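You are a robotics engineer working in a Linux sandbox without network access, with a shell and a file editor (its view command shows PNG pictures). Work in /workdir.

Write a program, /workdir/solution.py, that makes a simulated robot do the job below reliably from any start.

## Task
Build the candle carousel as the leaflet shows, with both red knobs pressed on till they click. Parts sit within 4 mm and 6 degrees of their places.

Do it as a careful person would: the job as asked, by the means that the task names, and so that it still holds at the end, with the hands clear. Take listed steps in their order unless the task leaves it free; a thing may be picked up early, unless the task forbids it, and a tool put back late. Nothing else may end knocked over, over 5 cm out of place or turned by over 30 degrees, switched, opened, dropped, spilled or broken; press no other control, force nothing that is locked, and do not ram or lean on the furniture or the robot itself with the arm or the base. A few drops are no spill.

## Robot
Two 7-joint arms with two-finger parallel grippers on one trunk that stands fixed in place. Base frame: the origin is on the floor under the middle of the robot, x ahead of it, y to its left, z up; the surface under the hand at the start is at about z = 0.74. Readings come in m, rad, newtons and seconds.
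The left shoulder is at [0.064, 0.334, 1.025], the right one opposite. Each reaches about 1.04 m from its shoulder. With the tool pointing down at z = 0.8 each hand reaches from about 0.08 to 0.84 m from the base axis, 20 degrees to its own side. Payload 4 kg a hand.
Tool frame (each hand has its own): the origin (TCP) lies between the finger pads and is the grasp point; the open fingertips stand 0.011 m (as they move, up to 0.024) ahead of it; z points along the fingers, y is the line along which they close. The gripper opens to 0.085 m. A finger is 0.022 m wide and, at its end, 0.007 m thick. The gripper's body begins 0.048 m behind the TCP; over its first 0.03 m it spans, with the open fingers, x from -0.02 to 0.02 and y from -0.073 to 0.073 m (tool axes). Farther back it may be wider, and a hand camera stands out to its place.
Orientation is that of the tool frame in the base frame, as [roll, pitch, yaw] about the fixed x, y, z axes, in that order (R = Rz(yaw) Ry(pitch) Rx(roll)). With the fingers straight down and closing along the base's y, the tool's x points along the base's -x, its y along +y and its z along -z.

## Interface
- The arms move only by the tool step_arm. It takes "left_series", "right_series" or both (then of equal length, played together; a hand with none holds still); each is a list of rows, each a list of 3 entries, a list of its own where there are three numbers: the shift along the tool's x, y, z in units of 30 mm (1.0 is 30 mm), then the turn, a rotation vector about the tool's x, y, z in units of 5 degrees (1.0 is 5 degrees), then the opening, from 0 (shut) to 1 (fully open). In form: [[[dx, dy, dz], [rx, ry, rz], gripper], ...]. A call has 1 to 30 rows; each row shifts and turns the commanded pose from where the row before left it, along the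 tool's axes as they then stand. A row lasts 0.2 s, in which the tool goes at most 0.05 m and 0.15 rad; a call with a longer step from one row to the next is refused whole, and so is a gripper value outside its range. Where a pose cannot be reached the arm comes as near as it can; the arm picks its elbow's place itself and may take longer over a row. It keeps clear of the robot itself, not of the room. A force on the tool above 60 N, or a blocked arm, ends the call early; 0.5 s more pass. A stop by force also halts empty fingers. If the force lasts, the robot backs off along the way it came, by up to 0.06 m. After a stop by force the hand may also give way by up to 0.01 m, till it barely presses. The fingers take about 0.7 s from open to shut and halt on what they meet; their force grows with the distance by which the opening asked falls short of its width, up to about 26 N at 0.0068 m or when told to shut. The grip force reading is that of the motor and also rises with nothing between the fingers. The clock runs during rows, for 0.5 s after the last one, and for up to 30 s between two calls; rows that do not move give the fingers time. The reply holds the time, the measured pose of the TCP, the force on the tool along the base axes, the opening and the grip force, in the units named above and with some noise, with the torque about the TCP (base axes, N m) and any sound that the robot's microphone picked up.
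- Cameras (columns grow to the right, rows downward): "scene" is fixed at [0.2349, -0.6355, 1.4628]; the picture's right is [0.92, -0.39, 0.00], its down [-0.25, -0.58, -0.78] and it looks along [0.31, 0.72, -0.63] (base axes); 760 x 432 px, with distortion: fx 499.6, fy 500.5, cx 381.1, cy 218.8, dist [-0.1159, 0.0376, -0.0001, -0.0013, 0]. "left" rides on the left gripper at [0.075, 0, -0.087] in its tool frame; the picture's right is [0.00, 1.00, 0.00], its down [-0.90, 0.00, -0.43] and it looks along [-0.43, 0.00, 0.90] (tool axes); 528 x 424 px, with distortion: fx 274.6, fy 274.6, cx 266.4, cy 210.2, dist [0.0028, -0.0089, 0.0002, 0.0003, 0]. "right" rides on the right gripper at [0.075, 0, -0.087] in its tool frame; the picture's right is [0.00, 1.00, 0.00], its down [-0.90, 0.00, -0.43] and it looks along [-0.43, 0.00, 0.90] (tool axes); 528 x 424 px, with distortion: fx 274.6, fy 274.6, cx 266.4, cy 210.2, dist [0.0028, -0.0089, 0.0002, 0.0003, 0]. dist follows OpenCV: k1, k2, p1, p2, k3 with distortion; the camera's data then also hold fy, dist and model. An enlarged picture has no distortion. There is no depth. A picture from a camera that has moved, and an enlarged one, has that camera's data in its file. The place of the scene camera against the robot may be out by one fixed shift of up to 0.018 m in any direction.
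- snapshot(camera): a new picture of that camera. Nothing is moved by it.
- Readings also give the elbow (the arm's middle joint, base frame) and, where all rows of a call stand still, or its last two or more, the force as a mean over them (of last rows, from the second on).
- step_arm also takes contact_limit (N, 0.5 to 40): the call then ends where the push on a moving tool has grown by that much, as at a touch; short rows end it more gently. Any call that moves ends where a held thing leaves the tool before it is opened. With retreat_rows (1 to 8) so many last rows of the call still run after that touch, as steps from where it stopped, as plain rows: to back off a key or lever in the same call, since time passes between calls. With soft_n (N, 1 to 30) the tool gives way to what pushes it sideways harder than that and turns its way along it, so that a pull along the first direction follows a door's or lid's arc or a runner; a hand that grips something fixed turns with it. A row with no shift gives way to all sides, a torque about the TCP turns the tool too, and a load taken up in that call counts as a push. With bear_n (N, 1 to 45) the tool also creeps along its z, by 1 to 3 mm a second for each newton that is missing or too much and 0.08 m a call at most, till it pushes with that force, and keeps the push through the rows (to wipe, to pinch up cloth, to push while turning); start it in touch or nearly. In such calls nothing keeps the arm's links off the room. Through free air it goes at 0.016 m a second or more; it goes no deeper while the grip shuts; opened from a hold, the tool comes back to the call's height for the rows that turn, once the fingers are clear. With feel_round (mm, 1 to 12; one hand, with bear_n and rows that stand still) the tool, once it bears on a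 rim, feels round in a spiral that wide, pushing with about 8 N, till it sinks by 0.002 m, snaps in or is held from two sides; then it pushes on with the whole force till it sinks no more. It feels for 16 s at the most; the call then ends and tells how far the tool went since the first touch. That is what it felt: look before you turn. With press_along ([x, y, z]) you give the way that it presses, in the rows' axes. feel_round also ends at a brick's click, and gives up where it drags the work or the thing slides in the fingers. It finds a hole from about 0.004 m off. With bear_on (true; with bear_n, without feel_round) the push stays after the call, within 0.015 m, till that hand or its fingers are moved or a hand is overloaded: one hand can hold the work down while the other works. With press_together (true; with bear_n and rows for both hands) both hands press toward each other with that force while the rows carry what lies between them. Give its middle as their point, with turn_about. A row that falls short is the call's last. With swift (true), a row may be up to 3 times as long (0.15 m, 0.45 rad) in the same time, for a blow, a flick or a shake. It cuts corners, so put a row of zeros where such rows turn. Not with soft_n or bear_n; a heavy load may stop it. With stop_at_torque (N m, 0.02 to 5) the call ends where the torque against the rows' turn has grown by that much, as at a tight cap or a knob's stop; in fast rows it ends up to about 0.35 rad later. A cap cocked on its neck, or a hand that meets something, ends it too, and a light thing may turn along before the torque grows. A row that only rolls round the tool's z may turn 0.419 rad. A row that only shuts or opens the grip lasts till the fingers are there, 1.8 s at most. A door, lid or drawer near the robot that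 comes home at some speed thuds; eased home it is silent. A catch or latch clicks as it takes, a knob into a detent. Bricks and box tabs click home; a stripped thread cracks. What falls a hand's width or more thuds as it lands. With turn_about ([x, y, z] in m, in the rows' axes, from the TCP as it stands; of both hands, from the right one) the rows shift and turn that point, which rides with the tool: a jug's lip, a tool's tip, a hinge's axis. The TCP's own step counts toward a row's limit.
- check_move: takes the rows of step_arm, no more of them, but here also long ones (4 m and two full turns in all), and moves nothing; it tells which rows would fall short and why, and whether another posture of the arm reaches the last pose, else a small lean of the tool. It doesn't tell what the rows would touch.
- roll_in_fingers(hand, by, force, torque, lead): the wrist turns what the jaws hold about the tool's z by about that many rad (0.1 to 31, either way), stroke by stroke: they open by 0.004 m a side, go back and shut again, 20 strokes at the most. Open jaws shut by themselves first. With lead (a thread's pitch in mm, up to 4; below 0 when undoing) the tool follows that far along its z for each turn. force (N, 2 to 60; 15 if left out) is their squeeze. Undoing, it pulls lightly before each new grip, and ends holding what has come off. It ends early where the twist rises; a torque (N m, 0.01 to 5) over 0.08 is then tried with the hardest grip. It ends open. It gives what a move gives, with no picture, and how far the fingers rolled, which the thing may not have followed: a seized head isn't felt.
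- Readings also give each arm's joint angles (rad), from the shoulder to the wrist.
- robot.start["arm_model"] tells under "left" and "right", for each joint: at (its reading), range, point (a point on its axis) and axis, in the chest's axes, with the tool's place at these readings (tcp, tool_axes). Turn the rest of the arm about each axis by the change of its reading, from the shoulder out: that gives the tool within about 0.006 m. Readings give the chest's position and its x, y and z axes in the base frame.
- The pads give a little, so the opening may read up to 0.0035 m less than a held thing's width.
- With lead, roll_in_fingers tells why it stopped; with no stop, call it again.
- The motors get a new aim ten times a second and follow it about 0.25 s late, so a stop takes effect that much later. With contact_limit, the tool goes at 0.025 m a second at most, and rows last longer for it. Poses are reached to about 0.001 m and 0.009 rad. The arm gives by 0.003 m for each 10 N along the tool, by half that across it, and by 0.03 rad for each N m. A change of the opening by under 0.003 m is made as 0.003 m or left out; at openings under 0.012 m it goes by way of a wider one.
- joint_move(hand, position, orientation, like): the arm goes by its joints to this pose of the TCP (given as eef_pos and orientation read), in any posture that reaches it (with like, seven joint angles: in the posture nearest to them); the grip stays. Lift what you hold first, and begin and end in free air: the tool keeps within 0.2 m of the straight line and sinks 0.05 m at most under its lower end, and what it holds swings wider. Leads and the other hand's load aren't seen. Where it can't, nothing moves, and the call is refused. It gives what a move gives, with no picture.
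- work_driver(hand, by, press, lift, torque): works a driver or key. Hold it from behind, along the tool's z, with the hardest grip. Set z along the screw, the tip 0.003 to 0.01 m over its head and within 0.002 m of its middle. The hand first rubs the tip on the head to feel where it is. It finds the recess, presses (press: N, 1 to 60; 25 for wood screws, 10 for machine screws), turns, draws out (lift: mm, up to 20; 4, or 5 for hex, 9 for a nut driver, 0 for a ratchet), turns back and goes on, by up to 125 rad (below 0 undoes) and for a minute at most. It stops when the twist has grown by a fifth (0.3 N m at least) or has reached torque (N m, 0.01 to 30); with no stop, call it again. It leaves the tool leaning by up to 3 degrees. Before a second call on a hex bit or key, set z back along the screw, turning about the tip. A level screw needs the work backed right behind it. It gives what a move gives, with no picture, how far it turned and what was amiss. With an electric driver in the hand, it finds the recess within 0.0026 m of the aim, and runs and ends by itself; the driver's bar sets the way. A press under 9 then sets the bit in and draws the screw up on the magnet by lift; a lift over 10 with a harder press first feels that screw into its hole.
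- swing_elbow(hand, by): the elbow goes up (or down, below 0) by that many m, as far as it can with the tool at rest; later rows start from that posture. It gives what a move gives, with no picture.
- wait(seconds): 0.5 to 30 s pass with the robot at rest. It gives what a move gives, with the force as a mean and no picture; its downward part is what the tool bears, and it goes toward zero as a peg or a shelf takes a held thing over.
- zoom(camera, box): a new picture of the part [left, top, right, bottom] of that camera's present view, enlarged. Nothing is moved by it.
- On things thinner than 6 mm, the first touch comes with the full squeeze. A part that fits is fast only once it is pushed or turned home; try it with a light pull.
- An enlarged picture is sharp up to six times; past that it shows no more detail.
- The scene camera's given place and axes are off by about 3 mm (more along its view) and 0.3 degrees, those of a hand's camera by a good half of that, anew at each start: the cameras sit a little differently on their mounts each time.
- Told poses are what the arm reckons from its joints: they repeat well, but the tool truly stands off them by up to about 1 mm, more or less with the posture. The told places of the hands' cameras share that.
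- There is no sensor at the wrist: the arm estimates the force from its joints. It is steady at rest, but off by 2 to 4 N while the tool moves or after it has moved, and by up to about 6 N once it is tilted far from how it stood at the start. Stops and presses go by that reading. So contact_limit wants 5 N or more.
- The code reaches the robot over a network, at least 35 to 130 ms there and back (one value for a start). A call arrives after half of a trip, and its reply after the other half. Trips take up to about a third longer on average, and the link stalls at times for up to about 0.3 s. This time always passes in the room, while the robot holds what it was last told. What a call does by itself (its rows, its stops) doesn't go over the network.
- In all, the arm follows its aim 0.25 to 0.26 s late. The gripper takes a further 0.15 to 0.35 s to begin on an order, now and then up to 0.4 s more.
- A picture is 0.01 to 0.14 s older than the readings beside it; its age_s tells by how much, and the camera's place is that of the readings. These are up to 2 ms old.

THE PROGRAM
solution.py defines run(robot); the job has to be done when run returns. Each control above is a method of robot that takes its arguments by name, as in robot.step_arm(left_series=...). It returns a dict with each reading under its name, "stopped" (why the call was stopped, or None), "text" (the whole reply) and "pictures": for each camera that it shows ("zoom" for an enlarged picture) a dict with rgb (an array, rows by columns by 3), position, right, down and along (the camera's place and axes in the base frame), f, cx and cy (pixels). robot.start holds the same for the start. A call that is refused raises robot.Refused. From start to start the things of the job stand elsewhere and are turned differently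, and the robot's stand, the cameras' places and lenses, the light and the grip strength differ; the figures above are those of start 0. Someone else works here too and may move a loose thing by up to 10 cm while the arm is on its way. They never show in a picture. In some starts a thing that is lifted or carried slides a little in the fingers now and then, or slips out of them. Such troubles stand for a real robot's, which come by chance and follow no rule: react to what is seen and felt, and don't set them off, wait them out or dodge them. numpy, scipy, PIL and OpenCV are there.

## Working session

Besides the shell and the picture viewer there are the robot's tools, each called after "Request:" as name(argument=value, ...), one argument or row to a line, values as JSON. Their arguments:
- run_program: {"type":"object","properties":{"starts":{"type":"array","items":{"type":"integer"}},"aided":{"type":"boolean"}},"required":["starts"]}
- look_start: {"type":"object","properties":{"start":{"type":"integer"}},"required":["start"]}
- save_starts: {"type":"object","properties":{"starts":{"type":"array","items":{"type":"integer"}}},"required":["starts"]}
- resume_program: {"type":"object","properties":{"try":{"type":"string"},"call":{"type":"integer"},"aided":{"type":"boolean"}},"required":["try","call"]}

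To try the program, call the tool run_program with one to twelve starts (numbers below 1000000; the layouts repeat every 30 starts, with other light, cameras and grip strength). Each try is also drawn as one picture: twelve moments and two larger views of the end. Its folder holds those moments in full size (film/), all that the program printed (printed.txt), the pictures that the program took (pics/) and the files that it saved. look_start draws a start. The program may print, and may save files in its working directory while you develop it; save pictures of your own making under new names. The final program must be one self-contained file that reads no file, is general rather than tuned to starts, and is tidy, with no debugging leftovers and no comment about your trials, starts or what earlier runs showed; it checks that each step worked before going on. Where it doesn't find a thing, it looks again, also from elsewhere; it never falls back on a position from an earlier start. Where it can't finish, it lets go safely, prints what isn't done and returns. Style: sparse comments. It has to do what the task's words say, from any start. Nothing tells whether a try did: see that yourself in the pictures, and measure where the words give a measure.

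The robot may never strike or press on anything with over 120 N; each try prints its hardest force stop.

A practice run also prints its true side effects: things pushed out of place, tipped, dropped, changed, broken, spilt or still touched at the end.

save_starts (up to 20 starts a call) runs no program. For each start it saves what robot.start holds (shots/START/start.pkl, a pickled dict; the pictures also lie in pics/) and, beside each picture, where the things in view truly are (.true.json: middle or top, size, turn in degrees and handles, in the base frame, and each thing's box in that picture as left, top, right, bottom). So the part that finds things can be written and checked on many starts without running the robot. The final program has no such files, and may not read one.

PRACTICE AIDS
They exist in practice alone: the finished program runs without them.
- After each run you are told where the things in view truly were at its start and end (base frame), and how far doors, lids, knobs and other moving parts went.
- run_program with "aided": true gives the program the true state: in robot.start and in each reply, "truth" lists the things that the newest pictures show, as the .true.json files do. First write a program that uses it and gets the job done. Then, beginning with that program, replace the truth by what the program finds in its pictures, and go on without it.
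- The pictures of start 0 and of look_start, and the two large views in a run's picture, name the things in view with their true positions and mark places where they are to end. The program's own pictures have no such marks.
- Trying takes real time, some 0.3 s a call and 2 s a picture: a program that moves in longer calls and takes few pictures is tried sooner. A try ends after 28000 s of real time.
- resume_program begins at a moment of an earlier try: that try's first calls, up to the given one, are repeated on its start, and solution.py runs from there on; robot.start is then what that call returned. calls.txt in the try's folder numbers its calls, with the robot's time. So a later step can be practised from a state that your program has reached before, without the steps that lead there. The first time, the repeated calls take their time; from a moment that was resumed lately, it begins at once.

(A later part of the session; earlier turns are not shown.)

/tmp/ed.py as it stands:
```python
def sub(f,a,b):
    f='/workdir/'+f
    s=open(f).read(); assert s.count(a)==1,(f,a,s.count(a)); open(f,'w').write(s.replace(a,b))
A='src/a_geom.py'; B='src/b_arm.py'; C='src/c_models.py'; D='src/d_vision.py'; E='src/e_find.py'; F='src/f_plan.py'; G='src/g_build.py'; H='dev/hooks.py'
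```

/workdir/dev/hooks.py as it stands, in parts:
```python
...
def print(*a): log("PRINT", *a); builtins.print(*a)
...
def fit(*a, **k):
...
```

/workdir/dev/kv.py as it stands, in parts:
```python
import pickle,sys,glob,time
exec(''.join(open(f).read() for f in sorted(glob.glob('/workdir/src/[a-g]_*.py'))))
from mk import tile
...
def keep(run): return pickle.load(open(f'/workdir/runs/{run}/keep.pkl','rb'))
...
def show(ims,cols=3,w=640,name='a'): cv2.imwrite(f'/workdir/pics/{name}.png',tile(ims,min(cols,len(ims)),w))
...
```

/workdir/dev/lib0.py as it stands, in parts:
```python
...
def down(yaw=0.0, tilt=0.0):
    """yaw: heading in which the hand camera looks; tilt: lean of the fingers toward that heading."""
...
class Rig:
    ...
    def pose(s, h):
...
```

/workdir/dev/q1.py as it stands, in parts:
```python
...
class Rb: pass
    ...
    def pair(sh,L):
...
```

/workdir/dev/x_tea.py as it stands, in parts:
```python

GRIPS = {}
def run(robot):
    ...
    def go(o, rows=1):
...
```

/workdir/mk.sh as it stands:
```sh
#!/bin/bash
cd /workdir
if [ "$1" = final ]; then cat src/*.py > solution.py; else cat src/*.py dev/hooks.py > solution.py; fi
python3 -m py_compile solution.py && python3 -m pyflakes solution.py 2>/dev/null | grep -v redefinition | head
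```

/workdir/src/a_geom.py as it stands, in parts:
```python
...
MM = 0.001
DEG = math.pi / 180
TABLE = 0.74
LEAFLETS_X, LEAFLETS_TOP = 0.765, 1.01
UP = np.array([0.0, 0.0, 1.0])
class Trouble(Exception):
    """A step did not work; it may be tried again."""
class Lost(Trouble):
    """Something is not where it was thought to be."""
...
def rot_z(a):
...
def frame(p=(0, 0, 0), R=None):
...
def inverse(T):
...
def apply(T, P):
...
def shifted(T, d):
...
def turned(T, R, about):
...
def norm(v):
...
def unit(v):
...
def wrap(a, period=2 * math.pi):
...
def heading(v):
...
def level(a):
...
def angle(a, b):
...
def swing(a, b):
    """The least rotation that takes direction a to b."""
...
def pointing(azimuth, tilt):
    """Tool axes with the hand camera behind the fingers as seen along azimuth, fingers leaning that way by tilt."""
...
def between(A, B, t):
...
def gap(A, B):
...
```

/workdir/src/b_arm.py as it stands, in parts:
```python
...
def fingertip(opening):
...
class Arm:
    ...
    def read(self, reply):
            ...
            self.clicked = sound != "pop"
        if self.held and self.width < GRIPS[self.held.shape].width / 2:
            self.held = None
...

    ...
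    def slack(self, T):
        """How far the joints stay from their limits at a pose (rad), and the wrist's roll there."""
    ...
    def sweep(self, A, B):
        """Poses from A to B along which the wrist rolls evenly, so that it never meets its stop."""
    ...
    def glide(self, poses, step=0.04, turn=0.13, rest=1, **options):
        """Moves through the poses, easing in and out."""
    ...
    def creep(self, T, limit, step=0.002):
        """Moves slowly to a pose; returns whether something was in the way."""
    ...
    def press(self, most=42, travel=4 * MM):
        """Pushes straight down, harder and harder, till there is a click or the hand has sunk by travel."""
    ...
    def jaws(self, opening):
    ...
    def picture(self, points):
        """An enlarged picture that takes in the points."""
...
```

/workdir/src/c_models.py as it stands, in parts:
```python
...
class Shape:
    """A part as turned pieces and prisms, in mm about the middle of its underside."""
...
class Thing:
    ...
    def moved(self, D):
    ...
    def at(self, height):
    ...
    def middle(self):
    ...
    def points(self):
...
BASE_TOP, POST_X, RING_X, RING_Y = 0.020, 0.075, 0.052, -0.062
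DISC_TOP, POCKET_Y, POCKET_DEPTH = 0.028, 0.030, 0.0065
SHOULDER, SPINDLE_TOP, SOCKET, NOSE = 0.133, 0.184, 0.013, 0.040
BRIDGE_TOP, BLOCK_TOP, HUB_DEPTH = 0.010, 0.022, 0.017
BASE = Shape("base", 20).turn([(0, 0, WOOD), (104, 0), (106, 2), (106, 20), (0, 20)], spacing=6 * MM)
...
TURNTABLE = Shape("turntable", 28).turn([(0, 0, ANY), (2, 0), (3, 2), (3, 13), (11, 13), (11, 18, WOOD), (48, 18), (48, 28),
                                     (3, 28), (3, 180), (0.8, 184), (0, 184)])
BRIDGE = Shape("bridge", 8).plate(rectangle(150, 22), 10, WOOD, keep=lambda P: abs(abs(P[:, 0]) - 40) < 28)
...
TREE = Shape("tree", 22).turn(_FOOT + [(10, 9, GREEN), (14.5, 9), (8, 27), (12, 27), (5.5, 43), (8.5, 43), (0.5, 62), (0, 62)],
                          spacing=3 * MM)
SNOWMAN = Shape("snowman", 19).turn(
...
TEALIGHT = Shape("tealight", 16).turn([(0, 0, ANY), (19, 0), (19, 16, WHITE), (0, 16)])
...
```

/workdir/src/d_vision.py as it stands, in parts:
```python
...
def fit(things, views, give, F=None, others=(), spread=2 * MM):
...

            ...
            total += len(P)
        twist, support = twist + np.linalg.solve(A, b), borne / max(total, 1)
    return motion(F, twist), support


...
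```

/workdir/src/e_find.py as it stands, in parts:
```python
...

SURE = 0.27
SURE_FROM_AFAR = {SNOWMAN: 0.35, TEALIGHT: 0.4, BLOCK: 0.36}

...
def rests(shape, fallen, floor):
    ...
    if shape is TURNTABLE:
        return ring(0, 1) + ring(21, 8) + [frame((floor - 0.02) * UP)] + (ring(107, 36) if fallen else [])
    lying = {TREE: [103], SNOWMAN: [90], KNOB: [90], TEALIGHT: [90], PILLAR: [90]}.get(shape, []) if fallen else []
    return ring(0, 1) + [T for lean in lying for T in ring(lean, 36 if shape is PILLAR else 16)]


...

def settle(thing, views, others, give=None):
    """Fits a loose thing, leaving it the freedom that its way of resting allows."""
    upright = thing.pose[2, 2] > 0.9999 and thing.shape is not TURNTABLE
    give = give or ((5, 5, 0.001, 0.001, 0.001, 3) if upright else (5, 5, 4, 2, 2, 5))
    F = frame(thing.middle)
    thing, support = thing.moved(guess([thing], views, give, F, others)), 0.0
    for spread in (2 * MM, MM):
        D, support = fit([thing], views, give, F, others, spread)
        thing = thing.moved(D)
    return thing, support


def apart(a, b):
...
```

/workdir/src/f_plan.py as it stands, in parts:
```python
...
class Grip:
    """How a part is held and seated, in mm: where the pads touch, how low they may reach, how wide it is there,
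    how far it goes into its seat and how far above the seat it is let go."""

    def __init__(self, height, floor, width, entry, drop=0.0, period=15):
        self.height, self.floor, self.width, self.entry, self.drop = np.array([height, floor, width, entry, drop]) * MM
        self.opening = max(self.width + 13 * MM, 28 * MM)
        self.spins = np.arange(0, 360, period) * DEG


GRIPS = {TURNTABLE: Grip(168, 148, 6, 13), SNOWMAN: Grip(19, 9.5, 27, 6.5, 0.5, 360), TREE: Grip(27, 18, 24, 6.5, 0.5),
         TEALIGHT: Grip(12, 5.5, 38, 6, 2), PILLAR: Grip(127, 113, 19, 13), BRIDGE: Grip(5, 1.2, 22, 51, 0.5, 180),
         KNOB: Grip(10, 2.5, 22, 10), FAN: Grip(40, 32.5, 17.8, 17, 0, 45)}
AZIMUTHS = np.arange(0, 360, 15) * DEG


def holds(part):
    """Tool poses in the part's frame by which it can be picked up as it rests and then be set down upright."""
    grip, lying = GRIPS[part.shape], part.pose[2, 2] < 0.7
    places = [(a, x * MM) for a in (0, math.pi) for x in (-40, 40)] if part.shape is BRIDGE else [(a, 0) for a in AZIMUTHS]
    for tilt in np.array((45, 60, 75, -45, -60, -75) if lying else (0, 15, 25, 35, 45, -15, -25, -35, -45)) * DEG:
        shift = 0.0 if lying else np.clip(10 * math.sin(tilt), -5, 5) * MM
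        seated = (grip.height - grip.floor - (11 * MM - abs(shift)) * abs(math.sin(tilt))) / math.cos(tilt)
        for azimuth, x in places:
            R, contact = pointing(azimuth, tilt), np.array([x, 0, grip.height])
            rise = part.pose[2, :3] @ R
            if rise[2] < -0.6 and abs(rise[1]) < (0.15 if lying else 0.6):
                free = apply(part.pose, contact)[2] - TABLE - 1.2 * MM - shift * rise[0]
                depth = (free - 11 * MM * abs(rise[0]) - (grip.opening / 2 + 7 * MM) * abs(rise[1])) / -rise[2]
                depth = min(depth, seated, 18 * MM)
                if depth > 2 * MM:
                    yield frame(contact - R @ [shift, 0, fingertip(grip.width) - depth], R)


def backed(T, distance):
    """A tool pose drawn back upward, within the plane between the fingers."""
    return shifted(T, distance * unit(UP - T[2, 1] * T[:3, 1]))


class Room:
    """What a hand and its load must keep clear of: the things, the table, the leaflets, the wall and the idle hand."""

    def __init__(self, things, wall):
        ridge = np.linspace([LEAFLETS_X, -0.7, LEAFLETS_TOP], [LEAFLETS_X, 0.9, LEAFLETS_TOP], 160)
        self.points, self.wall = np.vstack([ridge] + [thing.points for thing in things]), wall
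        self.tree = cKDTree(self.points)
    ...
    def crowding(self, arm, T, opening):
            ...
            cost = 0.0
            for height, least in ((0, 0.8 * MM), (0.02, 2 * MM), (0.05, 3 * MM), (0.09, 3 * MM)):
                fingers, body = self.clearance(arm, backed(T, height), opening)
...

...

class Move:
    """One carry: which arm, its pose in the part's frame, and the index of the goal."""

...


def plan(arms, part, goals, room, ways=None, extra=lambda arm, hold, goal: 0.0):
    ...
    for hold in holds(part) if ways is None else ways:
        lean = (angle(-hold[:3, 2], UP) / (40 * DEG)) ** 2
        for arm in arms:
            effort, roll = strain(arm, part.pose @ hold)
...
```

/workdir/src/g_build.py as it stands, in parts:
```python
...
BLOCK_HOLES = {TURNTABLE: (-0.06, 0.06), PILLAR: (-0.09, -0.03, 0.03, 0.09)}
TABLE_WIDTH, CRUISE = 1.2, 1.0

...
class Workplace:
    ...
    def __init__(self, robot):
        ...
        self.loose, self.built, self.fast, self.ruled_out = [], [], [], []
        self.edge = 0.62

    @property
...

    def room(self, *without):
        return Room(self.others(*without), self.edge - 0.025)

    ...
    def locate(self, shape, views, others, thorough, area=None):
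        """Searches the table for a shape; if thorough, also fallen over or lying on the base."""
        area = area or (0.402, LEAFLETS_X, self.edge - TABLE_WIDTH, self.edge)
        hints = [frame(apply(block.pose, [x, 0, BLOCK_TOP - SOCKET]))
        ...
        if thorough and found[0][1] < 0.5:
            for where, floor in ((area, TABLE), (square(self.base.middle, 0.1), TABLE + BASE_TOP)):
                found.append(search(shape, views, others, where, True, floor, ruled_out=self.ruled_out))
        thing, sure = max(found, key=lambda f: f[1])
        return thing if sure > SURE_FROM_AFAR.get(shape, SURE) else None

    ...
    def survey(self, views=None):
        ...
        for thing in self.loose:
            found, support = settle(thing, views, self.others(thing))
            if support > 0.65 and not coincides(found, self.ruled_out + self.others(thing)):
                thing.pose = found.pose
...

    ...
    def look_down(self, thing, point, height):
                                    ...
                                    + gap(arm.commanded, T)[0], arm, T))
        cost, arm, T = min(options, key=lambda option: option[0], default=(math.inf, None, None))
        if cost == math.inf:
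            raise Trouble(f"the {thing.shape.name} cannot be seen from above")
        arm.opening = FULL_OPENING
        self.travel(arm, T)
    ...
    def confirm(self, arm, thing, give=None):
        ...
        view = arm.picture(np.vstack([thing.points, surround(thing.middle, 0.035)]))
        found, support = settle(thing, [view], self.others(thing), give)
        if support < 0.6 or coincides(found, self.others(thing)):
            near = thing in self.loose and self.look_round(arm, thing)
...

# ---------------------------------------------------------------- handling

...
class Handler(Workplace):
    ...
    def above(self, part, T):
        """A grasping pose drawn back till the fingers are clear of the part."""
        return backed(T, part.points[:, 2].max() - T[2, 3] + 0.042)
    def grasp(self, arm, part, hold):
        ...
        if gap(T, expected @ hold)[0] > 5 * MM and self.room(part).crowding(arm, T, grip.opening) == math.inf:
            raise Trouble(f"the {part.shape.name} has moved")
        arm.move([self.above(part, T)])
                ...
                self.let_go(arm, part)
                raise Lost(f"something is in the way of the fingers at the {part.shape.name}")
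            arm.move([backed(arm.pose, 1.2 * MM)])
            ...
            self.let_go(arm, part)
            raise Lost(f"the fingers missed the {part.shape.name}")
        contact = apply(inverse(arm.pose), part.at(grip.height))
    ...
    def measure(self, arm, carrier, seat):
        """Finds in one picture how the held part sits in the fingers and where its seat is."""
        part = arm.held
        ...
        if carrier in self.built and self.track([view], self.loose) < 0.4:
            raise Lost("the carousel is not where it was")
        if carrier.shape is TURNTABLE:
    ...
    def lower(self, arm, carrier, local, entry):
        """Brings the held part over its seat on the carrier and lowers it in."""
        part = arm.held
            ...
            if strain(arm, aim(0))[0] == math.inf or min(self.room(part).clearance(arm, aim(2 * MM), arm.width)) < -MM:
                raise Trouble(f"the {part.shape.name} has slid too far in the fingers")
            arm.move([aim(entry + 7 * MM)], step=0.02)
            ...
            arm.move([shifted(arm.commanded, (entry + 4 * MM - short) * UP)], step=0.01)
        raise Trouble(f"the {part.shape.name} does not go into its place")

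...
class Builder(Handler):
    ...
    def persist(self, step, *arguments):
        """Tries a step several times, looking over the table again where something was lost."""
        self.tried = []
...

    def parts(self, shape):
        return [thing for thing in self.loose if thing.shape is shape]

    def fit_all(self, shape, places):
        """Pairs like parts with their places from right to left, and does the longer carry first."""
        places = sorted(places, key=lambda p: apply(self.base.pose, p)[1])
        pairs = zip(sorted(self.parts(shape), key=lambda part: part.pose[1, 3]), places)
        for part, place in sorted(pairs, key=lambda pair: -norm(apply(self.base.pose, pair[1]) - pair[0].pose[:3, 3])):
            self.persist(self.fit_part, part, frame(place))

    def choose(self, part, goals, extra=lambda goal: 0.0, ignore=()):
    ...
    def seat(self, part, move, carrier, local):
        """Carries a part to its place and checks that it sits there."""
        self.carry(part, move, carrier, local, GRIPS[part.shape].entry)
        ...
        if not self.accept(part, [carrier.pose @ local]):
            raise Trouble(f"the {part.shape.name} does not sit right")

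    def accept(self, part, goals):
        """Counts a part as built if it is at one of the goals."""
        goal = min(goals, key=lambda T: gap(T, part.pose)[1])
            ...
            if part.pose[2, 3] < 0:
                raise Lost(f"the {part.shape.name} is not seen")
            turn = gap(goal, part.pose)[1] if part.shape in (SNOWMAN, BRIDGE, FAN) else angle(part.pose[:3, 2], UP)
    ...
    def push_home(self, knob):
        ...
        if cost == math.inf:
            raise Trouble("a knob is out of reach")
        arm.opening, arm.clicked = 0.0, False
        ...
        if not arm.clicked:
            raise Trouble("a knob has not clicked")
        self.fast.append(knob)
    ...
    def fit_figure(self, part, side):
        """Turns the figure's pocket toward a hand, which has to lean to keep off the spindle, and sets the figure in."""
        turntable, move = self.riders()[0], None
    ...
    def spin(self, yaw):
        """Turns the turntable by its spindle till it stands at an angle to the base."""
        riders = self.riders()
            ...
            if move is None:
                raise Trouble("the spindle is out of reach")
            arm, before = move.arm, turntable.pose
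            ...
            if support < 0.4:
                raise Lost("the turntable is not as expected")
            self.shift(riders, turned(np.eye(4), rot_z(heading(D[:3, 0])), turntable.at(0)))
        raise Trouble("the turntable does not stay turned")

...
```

```bash
cd /workdir && for s in 5 7 9 10 6 8; do echo "== $s"; grep -E "SPUN|nose|confirm snowman|measure snowman" runs/013_start$s/log.txt | sed 's/\[[^]]*\]//g; s/  */ /g' | cut -c1-150; done; cd dev; python3 - <<'E'
from kv import *
for s in (5,7):
    out=[]
    for k in keep(f'013_start{s}'):
        d={t['name']:t for t in k['truth']}
        b=d.get('carousel base')
        if b: out.append((k['n'],k['tag'][:4],*[round(wrap((d[n]['yaw']-b['yaw'])*DEG)/DEG) if n in d else None for n in ('carousel turntable','turned snowman')]))
    print(s,[o for i,o in enumerate(out) if i==0 or o[2:]!=out[i-1][2:]])
E
```

```text
== 5
 164.0 #79 confirm snowman 0.86 moved 1.2 deg truth d tilt 0.0/0 yaw 3/-44
 164.0 #79 nose truth d tilt 0.0/0 yaw -44/-44
 197.6 #92 SPUN 240 truth d tilt 0.0/0 yaw -34/146
 212.0 #98 confirm snowman 0.91 moved 2.8 deg truth d tilt 0.0/0 yaw -41/-44
 225.3 #107 measure snowman in hand carrier -0.1 off seat truth d tilt 0.7/0 yaw -34/-36 | carrier truth d tilt 0.1/0 yaw -34/146
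 227.0 #109 measure snowman in hand carrier 0.1 off seat truth d tilt 0.1/1 yaw -34/-36 | carrier truth d tilt 0.1/0 yaw -34/146
 234.9 #115 confirm snowman 0.89 moved 0.4 deg truth d tilt 0.4/0 yaw -34/-37
 266.4 #128 SPUN -60 truth d tilt 0.0/0 yaw 26/-154
 325.1 #162 SPUN 0 truth d tilt 0.0/0 yaw 87/-94
== 7
 220.3 #113 confirm snowman 0.87 moved 2.4 deg truth d tilt 0.0/0 yaw 4/96
 220.3 #113 nose truth d tilt 0.0/0 yaw 95/96
 220.3 #113 SPUN 180 truth d tilt 0.0/0 yaw 176/176
 238.1 #117 confirm snowman 0.87 moved 1.7 deg truth d tilt 0.0/0 yaw 93/96
 256.2 #127 measure snowman in hand carrier 0.1 off seat truth d tilt 1.8/2 yaw 178/-173 | carrier truth d tilt 0.1/0 yaw 176/176
 257.8 #129 measure snowman in hand carrier 0.0 off seat truth d tilt 0.0/1 yaw 177/-175 | carrier truth d tilt 0.1/0 yaw 176/176
 265.4 #135 confirm snowman 0.88 moved 1.8 deg truth d tilt 1.0/0 yaw 175/-175
 265.4 #135 SPUN 180 truth d tilt 0.1/0 yaw 176/176
 330.1 #170 SPUN 0 truth d tilt 0.0/0 yaw -4/-4
== 9
 172.3 #76 confirm snowman 0.92 moved 1.4 deg truth d tilt 0.0/0 yaw 1/51
 172.3 #76 nose truth d tilt 0.0/0 yaw 51/51
 172.3 #76 SPUN 15 truth d tilt 0.0/0 yaw -71/109
 191.1 #82 confirm snowman 0.89 moved 2.0 deg truth d tilt 0.0/0 yaw 49/51
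 210.6 #92 measure snowman in hand carrier -0.1 off seat truth d tilt 1.4/0 yaw -71/-69 | carrier truth d tilt 0.1/0 yaw -71/109
 212.3 #94 measure snowman in hand carrier 0.1 off seat truth d tilt 0.1/1 yaw -71/-69 | carrier truth d tilt 0.1/0 yaw -71/109
 219.8 #100 confirm snowman 0.9 moved 0.8 deg truth d tilt 0.4/0 yaw -72/-69
 253.2 #112 SPUN 225 truth d tilt 0.0/0 yaw 140/-40
 318.5 #148 SPUN 0 truth d tilt 0.0/0 yaw -86/93
== 10
 179.1 #78 confirm snowman 0.89 moved 0.3 deg truth d tilt 0.0/0 yaw -2/-98
 179.1 #78 nose truth d tilt 0.0/0 yaw -99/-98
 179.1 #78 SPUN 105 truth d tilt 0.0/0 yaw 17/-163
 192.9 #82 confirm snowman 0.87 moved 0.7 deg truth d tilt 0.0/0 yaw -98/-98
 211.8 #91 measure snowman in hand carrier 0.2 off seat truth d tilt 0.5/0 yaw 17/16 | carrier truth d tilt 0.1/0 yaw 17/-163
 213.4 #93 measure snowman in hand carrier -0.0 off seat truth d tilt 0.2/1 yaw 17/17 | carrier truth d tilt 0.2/0 yaw 17/-163
 220.8 #99 confirm snowman 0.89 moved 0.7 deg truth d tilt 0.8/0 yaw 17/17
 220.8 #99 SPUN 105 truth d tilt 0.2/0 yaw 17/-163
 282.1 #133 SPUN 0 truth d tilt 0.0/0 yaw -88/92
== 6
 184.2 #85 confirm snowman 0.86 moved 1.1 deg truth d tilt 0.0/0 yaw -1/-175
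 184.2 #85 nose truth d tilt 0.0/0 yaw -174/-175
 215.3 #98 SPUN 315 truth d tilt 0.0/0 yaw -138/42
 227.5 #104 confirm snowman 0.88 moved 1.0 deg truth d tilt 0.0/0 yaw -173/-175
 242.7 #113 measure snowman in hand carrier 0.0 off seat truth d tilt 0.8/0 yaw -138/-139 | carrier truth d tilt 0.1/0 yaw -138/42
 244.3 #115 measure snowman in hand carrier 0.1 off seat truth d tilt 0.3/1 yaw -137/-139 | carrier truth d tilt 0.1/0 yaw -138/42
 251.6 #121 confirm snowman 0.86 moved 0.7 deg truth d tilt 0.7/0 yaw -138/-139
 251.6 #121 SPUN -45 truth d tilt 0.1/0 yaw -138/42
 316.7 #155 SPUN 0 truth d tilt 0.0/0 yaw -94/87
== 8
 186.1 #85 confirm snowman 0.87 moved 0.2 deg truth d tilt 0.0/0 yaw -1/53
 186.1 #85 nose truth d tilt 0.0/0 yaw 53/53
 223.1 #99 SPUN 465 truth d tilt 0.0/0 yaw 15/15
 233.6 #104 confirm snowman 0.89 moved 0.8 deg truth d tilt 0.0/0 yaw 54/53
 247.1 #113 measure snowman in hand carrier -0.2 off seat truth d tilt 0.9/0 yaw 15/14 | carrier truth d tilt 0.0/0 yaw 15/15
 248.7 #115 measure snowman in hand carrier -0.0 off seat truth d tilt 0.1/1 yaw 15/14 | carrier truth d tilt 0.0/0 yaw 15/15
 256.1 #121 confirm snowman 0.89 moved 1.3 deg truth d tilt 0.4/0 yaw 16/14
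 285.9 #134 SPUN 165 truth d tilt 0.0/0 yaw 74/74
 354.4 #172 SPUN 0 truth d tilt 0.0/0 yaw -91/-90
5 [(9, 'over', 75, -130), (63, 'meas', 105, -130), (65, 'meas', 106, -130), (71, 'conf', 105, -130), (92, 'spin', 60, -130), (107, 'meas', 60, -122), (115, 'conf', 60, -123), (128, 'spin', 120, -63), (162, 'spin', -180, -3)]
7 [(8, 'over', 131, 100), (72, 'over', 134, 100), (97, 'meas', -179, 100), (99, 'meas', -180, 100), (127, 'meas', -180, -169), (129, 'meas', -180, -171), (157, 'conf', -179, -171), (170, 'spin', 0, 8)]
```

```bash
cd /workdir && cp -r src /tmp/src_v13 && PYTHONPATH=/tmp python3 - <<'E'
from ed import *
sub(A,"LEAFLETS_X, LEAFLETS_TOP = 0.765, 1.01","LEAFLETS_X, LEAFLETS_TOP = 0.775, 1.01")
sub(B,'''        if self.held and self.width < GRIPS[self.held.shape].width / 2:''','''        if self.held and (self.width < GRIPS[self.held.shape].width / 2 or "left the tool" in reply["text"]):''')
sub(D,"borne / max(total, 1)","(borne + 3) / (total + 6)")
sub(E,'''def settle(thing, views, others, give=None):
    """Fits a loose thing, leaving it the freedom that its way of resting allows."""
    upright = thing.pose[2, 2] > 0.9999 and thing.shape is not TURNTABLE
    give = give or ((5, 5, 0.001, 0.001, 0.001, 3) if upright else (5, 5, 4, 2, 2, 5))
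    F = frame(thing.middle)
    thing, support = thing.moved(guess([thing], views, give, F, others)), 0.0
    for spread in (2 * MM, MM):
        D, support = fit([thing], views, give, F, others, spread)
        thing = thing.moved(D)
    return thing, support
''','''def unspun(found, before):
    """A fitted thing without the spin that a round outline cannot show."""
    if found.shape in ROUND:
        R = before.pose[:3, :3]
        return Thing(found.shape, frame(found.pose[:3, 3], swing(R[:, 2], found.pose[:3, 2]) @ R))
    return found


def settle(thing, views, others, give=None):
    """Fits a loose thing, leaving it the freedom that its way of resting allows."""
    upright = thing.pose[2, 2] > 0.9999 and thing.shape is not TURNTABLE
    give = give or (FLAT if upright else LEANING if thing.pose[2, 2] > 0.7 else FALLEN)
    F = frame(thing.middle)
    found, support = thing.moved(guess([thing], views, give, F, others)), 0.0
    for spread in (2 * MM, MM):
        D, support = fit([found], views, give, F, others, spread)
        found = found.moved(D)
    return unspun(found, thing), support


def recheck(thing, views, others, give=None, enough=0.65):
    """Fits a thing as it should rest, or askew where that is clearly better."""
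    found, support = settle(thing, views, others, give)
    if support < enough:
        askew, more = settle(thing, views, others, ASKEW)
        if more > support + 0.06:
            return askew, more
    return found, support
''')
sub(E,'''SURE = 0.27
''','''ROUND = (TREE, SNOWMAN, TEALIGHT, PILLAR, KNOB)
FLAT, SEATED = (5, 5, 0.001, 0.001, 0.001, 3), (0.7, 0.7, 0.7, 0.3, 0.3, 2)
LEANING, ASKEW, FALLEN = (5, 5, 4, 2, 2, 5), (3, 3, 3, 7, 7, 5), (5, 5, 4, 6, 6, 6)
SURE = 0.27
''')
sub(F,'''    how far it goes into its seat and how far above the seat it is let go."""

    def __init__(self, height, floor, width, entry, drop=0.0, period=15):
        self.height, self.floor, self.width, self.entry, self.drop = np.array([height, floor, width, entry, drop]) * MM
''','''    how far it goes into its seat, how far above the seat it is let go and how far the jaws shut on it."""

    def __init__(self, height, floor, width, entry, drop=0.0, period=15, shut=0.0):
        self.height, self.floor, self.width = height * MM, floor * MM, width * MM
        self.entry, self.drop, self.shut = entry * MM, drop * MM, shut * MM
''')
s=open('/workdir/'+F).read()
a=s.index('GRIPS = {'); b=s.index('def backed')
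s=s[:a]+'''GRIPS = {TURNTABLE: Grip(168, 148, 6, 13), SNOWMAN: Grip(19, 9.5, 27, 6.5, 0.5, 360), TREE: Grip(27, 18, 24, 6.5, 0.5),
         TEALIGHT: Grip(12, 5.5, 38, 6, 2, shut=36.5), PILLAR: Grip(127, 113, 19, 13), BRIDGE: Grip(5, 1.2, 22, 51, 0.5, 180),
         KNOB: Grip(10, 2.5, 22, 10, 2), FAN: Grip(40, 32.5, 17.8, 17, 0, 45), BLOCK: Grip(12, 3, 60, 0)}
AZIMUTHS = np.arange(0, 360, 15) * DEG
HANDLES = {BRIDGE: (-0.04, 0.04), BLOCK: (-0.09, -0.045, 0, 0.045, 0.09)}


def holds(part):
    """Tool poses in the part's frame by which it can be picked up as it rests and then be set down."""
    grip, up = GRIPS[part.shape], part.pose[2, :3]
    height, floor, tilts = grip.height, grip.floor, (0, 15, 25, 35, 45)
    if up[2] < -0.5:
        height, tilts = part.shape.edges[:, 2].max() - height, (105, 120, 135)
    elif up[2] < 0.7:
        floor, tilts = min(floor, height - 11 * MM) if grip.drop else floor, (30, 45, 60, 75, 90)
    if part.shape in HANDLES:
        places = [(a, x) for a in (0, math.pi) for x in HANDLES[part.shape]]
    else:
        places = [(a + (heading(up) if up[2] < 0.999 else 0), 0) for a in AZIMUTHS]
    for tilt in np.unique([tilts, np.negative(tilts)]) * DEG:
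        shift = np.clip(10 * math.sin(tilt), -5, 5) * MM if up[2] >= 0.7 else 0.0
        room = height - floor - (11 * MM - abs(shift)) * abs(math.sin(tilt))
        seated = room / math.cos(tilt) if abs(tilt) < 80 * DEG else math.inf
        for azimuth, x in places:
            R, contact = pointing(azimuth, tilt), np.array([x, 0, height])
            rise = up @ R
            if rise[2] < -0.6 and abs(rise[1]) < (0.6 if up[2] >= 0.7 else 0.15):
                free = apply(part.pose, contact)[2] - TABLE - 1.2 * MM - shift * rise[0]
                depth = (free - 11 * MM * abs(rise[0]) - (grip.opening / 2 + 7 * MM) * abs(rise[1])) / -rise[2]
                depth = min(depth, seated, 18 * MM)
                if depth > 2 * MM:
                    yield frame(contact - R @ [shift, 0, fingertip(grip.width) - depth], R)


'''+s[b:]
open('/workdir/'+F,'w').write(s)
sub(F,'''(0.05, 3 * MM), (0.09, 3 * MM)):''','''(0.05, 3 * MM), (0.09, 3 * MM), (0.2, 3 * MM)):''')
sub(F,'''        lean = (angle(-hold[:3, 2], UP) / (40 * DEG)) ** 2
''','''        lean = (angle(-hold[:3, 2], UP) / (40 * DEG)) ** 2 + 0.7 * (hold[2, 0] > 0.2)
''')
s=open('/workdir/'+G).read()
s=s[:s.index('# ---------------------------------------------------------------- handling')]
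open('/workdir/'+G,'w').write(s.rstrip('\n')+'\n')
sub(G,'''            for where, floor in ((area, TABLE), (square(self.base.middle, 0.1), TABLE + BASE_TOP)):
                found.append(search(shape, views, others, where, True, floor, ruled_out=self.ruled_out))
''','''            tops = [(square(thing.middle, TOPS[thing.shape]), thing.middle[2]) for thing in others if thing.shape in TOPS]
            for where, floor in [(area, TABLE)] + tops:
                found.append(search(shape, views, others, where, True, floor, ruled_out=self.ruled_out))
''')
sub(G,'''if thorough, also fallen over or lying on the base."""''','''if thorough, also fallen over or lying on other things."""''')
sub(G,'''TABLE_WIDTH, CRUISE''','''TOPS = {BASE: 0.1, BLOCK: 0.11, TURNTABLE: 0.045}
TABLE_WIDTH, CRUISE''')
sub(G,"area = area or (0.402, LEAFLETS_X, ","area = area or (0.402, LEAFLETS_X - 0.01, ")
sub(G,'''            found, support = settle(thing, views, self.others(thing))
            if support > 0.65''','''            found, support = recheck(thing, views, self.others(thing))
            if support > 0.65''')
sub(G,'''        found, support = settle(thing, [view], self.others(thing), give)
        if support < 0.6''','''        found, support = recheck(thing, [view], self.others(thing), give, 0.9 if give else 0.6)
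        if support < 0.6''')
sub(G,'''    def room(self, *without):''','''    def parts(self, shape):
        return [thing for thing in self.loose if thing.shape is shape]

    def riders(self):
        """The turntable and what stands on it."""
        disc = self.built[1].at(DISC_TOP)
        return [self.built[1]] + [thing for thing in self.built[2:] + self.loose
                                  if norm(thing.middle - disc) < 0.055 and thing.middle[2] > disc[2]]

    def room(self, *without):''')
E
cat > src/h_handle.py <<'E'


# ---------------------------------------------------------------- handling

TOUCH = 7
MISSES = np.array([[0, 0], [0, 0], [1.5, 0], [-1.5, 0], [0, 1.5], [0, -1.5]]) * MM
FLOOR = Thing(Shape("table", 0), np.eye(4))


class Handler(Workplace):
    """Picks parts up and sets them down."""

    def above(self, part, T):
        """A grasping pose drawn back till the fingers are clear of the part."""
        return backed(T, part.points[:, 2].max() - T[2, 3] + 0.042)

    def grasp(self, arm, part, hold):
        grip, expected = GRIPS[part.shape], part.pose
        arm.opening = grip.opening
        self.travel(arm, self.above(part, part.pose @ hold))
        if part in self.loose:
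            self.confirm(arm, part)
        T = part.pose @ hold
        if gap(T, expected @ hold)[0] > 5 * MM and self.room(part).crowding(arm, T, grip.opening) == math.inf:
            raise Trouble(f"the {part.shape.name} has moved")
        arm.move([self.above(part, T)])
        if arm.creep(backed(T, 6 * MM), TOUCH, 5 * MM) or arm.creep(T, TOUCH):
            if gap(arm.pose, T)[0] > 3 * MM:
                self.let_go(arm, part)
                raise Lost(f"something is in the way of the fingers at the {part.shape.name}")
            arm.move([backed(arm.pose, 1.2 * MM)])
        arm.jaws(grip.shut)
        if not max(grip.width - 4.5 * MM, 3 * MM) < arm.width < grip.width + 3 * MM:
            self.let_go(arm, part)
            raise Lost(f"the fingers missed the {part.shape.name}")
        contact = apply(inverse(arm.pose), part.at(grip.height))
        part.pose = shifted(part.pose, -contact[1] * arm.pose[:3, 1])
        arm.held, arm.hold = part, inverse(arm.pose) @ part.pose

    def let_go(self, arm, part):
        arm.held = None
        arm.jaws(GRIPS[part.shape].opening)
        arm.glide([backed(arm.commanded, 0.012)], step=0.01, rest=0)
        arm.glide([self.above(part, arm.commanded)], step=0.02)

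    def measure(self, arm, carrier, seat):
        """Finds in one picture how the held part sits in the fingers and where its seat is."""
        part = arm.held
        view = arm.picture(np.vstack([part.points, surround(seat[:3, 3], 0.065)]))
        others = self.others(part)
        pads = frame(apply(arm.pose, [0, 0, fingertip(arm.width) - 8 * MM]), arm.pose[:3, :3])
        best = part, 0.0
        for slid in (None, (2, 0.5, 3, 0.5, 4, 2), (4, 0.5, 7, 0.5, 10, 3)):
            found = part.moved(guess([part], [view], slid, pads, others)) if slid else part
            for spread in (2.5 * MM, MM):
                D, support = fit([found], [view], (1.5, 0.7, 1.5, 0.5, 2, 1.5), pads, others, spread)
                found = found.moved(D)
            if support > best[1] + 0.05:
                best = found, support
            if best[1] > 0.75:
                break
        if best[1] > 0.35:
            part.pose = unspun(best[0], part).pose
            arm.hold = inverse(arm.pose) @ part.pose
        if carrier in self.built and self.track([view], self.loose) < 0.4:
            raise Lost("the carousel is not where it was")
        if carrier.shape is TURNTABLE:
            riders = [thing for thing in self.riders() if thing is not part]
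            self.shift(riders, fit(riders, [view], (0.5, 0.5, 0.7, 0.3, 0.3, 4), others=self.others(*riders))[0])

    def lower(self, arm, carrier, local, entry):
        """Brings the held part over its seat on the carrier and lowers it in."""
        part = arm.held
        grip = GRIPS[part.shape]

        def aim(height):
            return shifted(carrier.pose @ local @ inverse(arm.hold), height * UP)
        self.travel(arm, aim(entry + 0.022), part)
        self.measure(arm, carrier, carrier.pose @ local)
        for miss in MISSES:
            if arm.slack(aim(0))[0] < 0.03 or min(self.room(part).clearance(arm, aim(grip.drop + 2 * MM), arm.width)) < -MM:
                raise Trouble(f"the {part.shape.name} has slid too far in the fingers")
            arm.move([aim(entry + 7 * MM)], step=0.02)
            self.measure(arm, carrier, carrier.pose @ local)
            forward = unit(arm.pose[:3, 0] * [1, 1, 0])
            aside = miss[0] * forward + miss[1] * np.cross(UP, forward)
            arm.move([shifted(aim(entry + 3 * MM), aside)])
            arm.creep(shifted(aim(grip.drop), aside), TOUCH, 1.5 * MM)
            if not arm.held:
                raise Lost(f"the {part.shape.name} has slipped out of the fingers")
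            short = arm.pose[2, 3] - aim(grip.drop)[2, 3]
            if short < (0.5 * entry if part.shape in (KNOB, FAN) else max(2.5 * MM, 0.3 * min(entry, 0.013))) or not entry:
                return
            arm.move([shifted(arm.commanded, (entry + 4 * MM - short) * UP)], step=0.01)
        raise Trouble(f"the {part.shape.name} does not go into its place")

    def carry(self, part, move, carrier, local, entry):
        arm = move.arm
        self.grasp(arm, part, move.hold)
        origin, arm.clicked = part.pose, False
        try:
            arm.move([backed(arm.commanded, 0.015)], step=0.01, rest=0)
            arm.move([shifted(arm.commanded, 0.02 * UP)], step=0.02)
            self.lower(arm, carrier, local, entry)
        except Trouble:
            if arm.held:
                self.put_back(arm, origin)
            raise
        part.pose = carrier.pose @ local
        self.let_go(arm, part)

    def put_back(self, arm, origin):
        """Returns the held part to where it came from or, failing that, sets it on whatever is below."""
        part, T = arm.held, origin @ inverse(arm.hold)
        try:
            self.travel(arm, backed(T, 0.03), part)
        except Trouble:
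            T = shifted(arm.commanded, (TABLE - part.points[:, 2].min()) * UP)
        if arm.held:
            arm.creep(T, TOUCH)
            self.let_go(arm, part)

    def open_spots(self, part):
        """Places on the table with room for a part, the best first."""
        spots = np.mgrid[0.47:0.66:0.02, self.edge - TABLE_WIDTH + 0.12:self.edge - 0.12:0.02, TABLE:1].reshape(3, -1).T
        radius = np.linalg.norm(part.points - part.middle, axis=1).max()
        space = cKDTree(self.room(part).points[:, :2]).query(spots[:, :2])[0] - min(radius, 0.085)
        merit = np.minimum(space, 0.08) - 0.08 * np.linalg.norm(spots - part.middle, axis=1) - (space < 0.015)
        for _ in range(10):
            if merit.max() > -0.5:
                spot = spots[merit.argmax()]
                merit[np.linalg.norm(spots - spot, axis=1) < 0.07] = -1
                yield spot

    def relay(self, part, useful=lambda stood: True):
        """Sets a part down in the open: upright if that can be, else lying. Returns whether it was done."""
        shape, room = part.shape, self.room(part)
        if shape in (TURNTABLE, PILLAR) or part.pose[2, 2] < -0.5:
            spin = frame(R=rot_z(math.pi - heading(part.pose[2, :3])))
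            stances = [[resting(shape, LYING[shape] * DEG, a, 0) @ spin] for a in AZIMUTHS[::2] if shape in LYING]
        else:
            stances = [[frame(R=rot_z(a - math.pi / 2)) for a in GRIPS[shape].spins]]
        for spot in self.open_spots(part):
            for poses in stances:
                stands = [shifted(T, spot - apply(T, shape.middle * UP) * [1, 1, 0]) for T in poses]
                move = plan(self.arms, part, [shifted(T, GRIPS[shape].drop * UP) for T in stands], room)
                if move and useful(Thing(shape, stands[move.goal])):
                    self.carry(part, move, FLOOR, stands[move.goal], 0.0)
                    self.confirm(move.arm, part)
                    return True
        return False

    def make_room(self, part):
        """Moves a neighbour that hems a part in. Returns whether it was done."""
        for other in sorted(self.loose, key=lambda thing: apart(thing, part))[1:4]:
            if other.shape not in (BLOCK, *BLOCK_HOLES) and plan(self.arms, part, [part.pose], self.room(part, other)):
                if self.relay(other):
                    return True
        return not self.block_moved and self.slide_block(part)

    def slide_block(self, part):
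        """Slides the block and what stands in it a few centimetres, to where it frees a part."""
        block = self.parts(BLOCK)[0]
        group = [block] + [thing for thing in self.loose if thing.shape in BLOCK_HOLES and thing.pose[2, 2] > 0.99
                           and (abs(apply(inverse(block.pose), thing.at(0))) < [0.11, 0.02, 0.02]).all()]
        rest, options = self.room(*group), []
        for step in (frame(0.04 * level(a)) for a in AZIMUTHS[::2]):
            swept = np.vstack([apply(between(np.eye(4), step, share), block.points) for share in (0.5, 1)])
            if rest.tree.query(swept)[0].min() > 6 * MM and swept[:, 0].max() < LEAFLETS_X - 0.015:
                after = Room(self.others(part, *group) + [thing.moved(step) for thing in group], rest.wall)
                moves = plan(self.arms, part, [part.pose], after), plan(self.arms, block, [step @ block.pose], self.room(block))
                if all(moves):
                    options.append((moves[0].cost + moves[1].cost, step, moves[1]))
        if not options:
            return False
        _, step, move = min(options, key=lambda option: option[0])
        self.grasp(move.arm, block, move.hold)
        move.arm.held, self.block_moved = None, True
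        move.arm.glide([step @ move.arm.commanded], step=0.005)
        self.shift(group, step)
        self.let_go(move.arm, block)
        self.confirm(move.arm, block)
        return True
E
cat > src/i_build.py <<'E'


# ---------------------------------------------------------------- the build

TRIES = 9


class Builder(Handler):
    def build(self):
        self.ready()
        self.persist(self.first_survey)
        foot, shoulder = BASE_TOP - SOCKET, BASE_TOP - SOCKET + SHOULDER
        self.fit_all(TURNTABLE, [(0, 0, foot)], self.fit_part)
        self.persist(self.read_pockets)
        for shape, side in ((SNOWMAN, -1), (TREE, 1)):
            self.persist(self.fit_figure, self.parts(shape)[0], side)
        self.persist(self.spin, 0.0)
        self.fit_all(TEALIGHT, [(side * RING_X, RING_Y, BASE_TOP) for side in (-1, 1)], self.fit_part)
        self.fit_all(PILLAR, [(side * POST_X, 0, foot) for side in (-1, 1)], self.fit_part)
        self.fit_all(BRIDGE, [(0, 0, shoulder)], self.fit_part)
        self.fit_all(KNOB, [(side * POST_X, 0, shoulder + BRIDGE_TOP) for side in (-1, 1)], self.fit_knob)
        self.fit_all(FAN, [(0, 0, foot + SPINDLE_TOP - HUB_DEPTH)], self.fit_part)

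    def persist(self, step, *arguments):
        """Tries a step several times, looking over the table again where something was lost."""
        self.tried = []
        lost = False
        for remaining in reversed(range(TRIES)):
            try:
                if lost:
                    self.survey()
                return step(*arguments)
            except Trouble as trouble:
                if not remaining:
                    raise
                print(f"{trouble}; going at it again")
                lost = isinstance(trouble, Lost) and bool(self.loose)

    def fit_all(self, shape, places, step):
        """Pairs like parts with their places from right to left, and does the longer carry first."""
        places = sorted(places, key=lambda p: apply(self.base.pose, p)[1])
        pairs = zip(sorted(self.parts(shape), key=lambda part: part.pose[1, 3]), places)
        for part, place in sorted(pairs, key=lambda pair: -norm(apply(self.base.pose, pair[1]) - pair[0].pose[:3, 3])):
            self.persist(step, part, frame(place))

    def choose(self, part, goals, extra=lambda goal: 0.0, ignore=()):
        """A single grasp that takes a part to one of the goals; where there is none, things are first rearranged."""
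        def cost(arm, hold, goal):
            return extra(goal) + sum(arm is move.arm and gap(hold, move.hold)[1] < 0.5 for move in self.tried)
        name, room = part.shape.name, self.room(part, *ignore)
        fallen = part.pose[2, 2] < 0.8 and part.shape not in (TURNTABLE, PILLAR)
        move = None if fallen else plan(self.arms, part, goals, room, extra=cost)
        if move:
            self.tried.append(move)
            return move
        if self.relay(part, lambda stood: fallen or plan(self.arms, stood, goals, room)):
            raise Trouble(f"the {name} had to be set down anew")
        if self.make_room(part):
            raise Trouble(f"room had to be made round the {name}")
        raise Lost(f"there is no way to take hold of the {name}")

    def seat(self, part, move, carrier, local):
        """Carries a part to its place and checks that it sits there."""
        self.carry(part, move, carrier, local, GRIPS[part.shape].entry)
        if part.shape is KNOB and move.arm.clicked:
            self.fast.append(part)
        else:
            self.confirm(move.arm, part, SEATED)
        if part.shape is SNOWMAN:
            self.read_nose(part)
        if not self.accept(part, [carrier.pose @ local]):
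            raise Trouble(f"the {part.shape.name} does not sit right")

    def accept(self, part, goals):
        """Counts a part as built if it is at one of the goals."""
        if part.pose[2, 3] < 0:
            raise Lost(f"the {part.shape.name} is not seen")
        goal = min(goals, key=lambda T: gap(T, part.pose)[1])
        off, tilt = apart(part, Thing(part.shape, goal)), angle(part.pose[:3, 2], UP)
        turn = abs(heading(goal[:3, :3].T @ part.pose[:3, 0])) if part.shape in (SNOWMAN, BRIDGE, FAN) else 0.0
        if (np.array([off / MM, tilt / DEG, turn / DEG]) > ([6, 20, 1] if part.shape is KNOB else [3, 5, 3.5])).any():
            return False
        part.pose = goal
        self.loose.remove(part)
        self.built.append(part)
        return True

    def fit_part(self, part, place):
        places = [place @ frame(R=rot_z(a)) for a in GRIPS[part.shape].spins]
        if not self.accept(part, [self.base.pose @ T for T in places]):
            move = self.choose(part, [self.base.pose @ T for T in places])
            self.seat(part, move, self.base, places[move.goal])

    def fit_knob(self, knob, place):
        """Sets a knob on its pin and presses it home with the tips of the shut fingers."""
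        if knob in self.loose:
            self.fit_part(knob, place)
        if knob in self.fast:
            return
        room, top, options = self.room(knob), knob.at(knob.shape.edges[:, 2].max()), []
        for tilt in (0, 12, 24, -12, -24):
            for R in (pointing(azimuth, tilt * DEG) for azimuth in AZIMUTHS):
                T = frame(top - R @ [9 * MM * np.sign(tilt), 0, fingertip(0)], R)
                for arm in self.arms:
                    effort, roll = strain(arm, T)
                    if effort < math.inf:
                        way = gap(arm.commanded, T)[0] + 0.05 * abs(roll - arm.joints[6])
                        options.append((effort + room.crowding(arm, T, 0) + abs(tilt) / 20 + way, arm, T))
        arm, T = cheapest(options, "a knob is out of reach")
        arm.opening, arm.clicked = 0.0, False
        self.travel(arm, shifted(T, 0.025 * UP))
        arm.move([shifted(T, 8 * MM * UP)])
        arm.creep(T, TOUCH)
        arm.press()
        arm.glide([shifted(T, 0.04 * UP)], step=0.01)
        if not arm.clicked:
            self.built.remove(knob)
            self.loose.append(knob)
            arm.jaws(GRIPS[KNOB].opening)
            self.confirm(arm, knob, SEATED)
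            raise Trouble("a knob has not clicked")
        self.fast.append(knob)

    def read_pockets(self):
        turntable = self.built[1]
        view = self.look_down(turntable, turntable.at(DISC_TOP) - [0.03, 0, 0], 0.33)
        others = self.others(turntable)
        found = with_spin(turntable, [view], others, math.pi, 6 * DEG)
        found, _ = settle(found, [view], others, give=(1, 1, 1, 0.3, 0.3, 6))
        turntable.pose = frame(self.base.at(BASE_TOP - SOCKET), rot_z(heading(found.pose[:3, 0])))

    def read_nose(self, snowman):
        view = self.look_down(snowman, snowman.at(NOSE), 0.28 if snowman in self.riders() else 0.2)
        snowman.pose = with_nose(snowman, view, self.others(snowman)).pose

    def fit_figure(self, part, side):
        """Turns the figure's pocket toward a hand, which has to lean to keep off the spindle, and sets the figure in."""
        turntable = self.built[1]
        places = [frame([0, side * POCKET_Y, DISC_TOP - POCKET_DEPTH], rot_z(a)) for a in GRIPS[part.shape].spins]
        if part.shape is SNOWMAN and part.pose[2, 2] > 0.8 and part.pose[2, 3] > 0:
            self.read_nose(part)
        if self.accept(part, [turntable.pose @ T for T in places]):
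            return
        riders = [thing for thing in self.riders()[1:] if thing in self.built]
        turns = [0.0] if part in self.riders() else AZIMUTHS if len(places) == 1 else AZIMUTHS[::2]
        options = [(turn, place) for turn in turns for place in places]
        goals = [turntable.pose @ frame(R=rot_z(turn)) @ place for turn, place in options]
        move = self.choose(part, goals, lambda goal: 0.15 * (options[goal][0] != 0), riders)
        turn, place = options[move.goal]
        self.spin(heading(turntable.pose[:3, 0]) + turn - heading(self.base.pose[:3, 0]))
        self.seat(part, move, turntable, place)

    def spin(self, yaw):
        """Turns the turntable by its spindle till it stands at an angle to the base."""
        riders = self.riders()
        turntable = riders[0]
        for _ in range(3):
            goal = self.base.pose @ frame((BASE_TOP - SOCKET) * UP, rot_z(yaw))
            if gap(turntable.pose, goal)[1] < 2 * DEG:
                return
            ways = [hold for hold in holds(turntable) if hold[2, 2] < -0.999]
            move = plan(self.arms, turntable, [goal], self.room(turntable), ways)
            if move is None:
                raise Trouble("the spindle is out of reach")
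            arm, before = move.arm, turntable.pose
            self.grasp(arm, turntable, move.hold)
            arm.held = None
            arm.move(arm.sweep(arm.commanded, frame(arm.commanded[:3, 3], (goal @ move.hold)[:3, :3])), turn=0.1)
            turntable.pose = before
            self.shift(riders, goal @ inverse(before))
            self.let_go(arm, turntable)
            view = arm.picture(surround(turntable.at(DISC_TOP), 0.07))
            D, support = fit(riders, [view], (1, 1, 1, 0.001, 0.001, 8), others=self.others(*riders), spread=3 * MM)
            if support < 0.4:
                raise Lost("the turntable is not as expected")
            self.shift(riders, turned(np.eye(4), rot_z(heading(D[:3, 0])), turntable.at(0)))
        raise Trouble("the turntable does not stay turned")

    def undone(self):
        parts = [thing.shape for thing in self.loose] if self.loose else KIT
        left = [f"a {shape.name} is not in place" for shape in parts if shape is not BLOCK]
        return left + ["a knob has not clicked" for thing in self.built if thing.shape is KNOB and thing not in self.fast]

    def withdraw(self):
        for arm in sorted(self.arms, key=lambda a: -gap(a.commanded, self.parking(a))[0]):
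            try:
                if arm.held:
                    self.put_back(arm, arm.held.pose)
                self.park(arm)
            except (Trouble, self.robot.Refused):
                arm.glide([shifted(arm.commanded, 0.08 * UP)], contact_limit=15)


def run(robot):
    builder = Builder(robot)
    try:
        builder.build()
    except (Trouble, robot.Refused) as trouble:
        print(f"Stopping: {trouble}. Not done: {'; '.join(builder.undone())}.")
    builder.withdraw()
E
mv src/g_build.py src/g_place.py
sed -i "s#G='src/g_build.py'#G='src/g_place.py'; HA='src/h_handle.py'; I='src/i_build.py'#" /tmp/ed.py
sed -i "s#src/\[a-g\]_#src/[a-i]_#" dev/kv.py; grep -l "a-g\]" dev/*.py
PYTHONPATH=/tmp python3 - <<'E'
from ed import *
sub(G,'''        cost, arm, T = min(options, key=lambda option: option[0], default=(math.inf, None, None))
        if cost == math.inf:
            raise Trouble(f"the {thing.shape.name} cannot be seen from above")
''','''        arm, T = cheapest(options, f"the {thing.shape.name} cannot be seen from above")
''')
sub(G,'''        self.edge = 0.62
''','''        self.edge, self.block_moved = 0.62, False
''')
sub(F,'''class Move:''','''def cheapest(options, complaint):
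    """The rest of the option whose first entry, its cost, is least."""
    cost, *rest = min(options, key=lambda option: option[0], default=(math.inf,))
    if cost == math.inf:
        raise Trouble(complaint)
    return rest


class Move:''')
sub(E,'''        return ring(0, 1) + ring(21, 8) + [frame((floor - 0.02) * UP)] + (ring(107, 36) if fallen else [])
    lying = {TREE: [103], SNOWMAN: [90], KNOB: [90], TEALIGHT: [90], PILLAR: [90]}.get(shape, []) if fallen else []
    return ring(0, 1) + [T for lean in lying for T in ring(lean, 36 if shape is PILLAR else 16)]
''','''        upright = ring(0, 1) + ring(21, 8) + [frame((floor - 0.02) * UP)]
    else:
        upright = ring(0, 1)
    return upright + (ring(LYING[shape], 36 if shape in (TURNTABLE, PILLAR) else 16) if fallen and shape in LYING else [])
''')
sub(E,'''SURE = 0.27
''','''LYING = {TURNTABLE: 107, TREE: 103, SNOWMAN: 90, TEALIGHT: 90, PILLAR: 90, KNOB: 90}
SURE = 0.27
''')
E
./mk.sh
```

```text
(no output)
```

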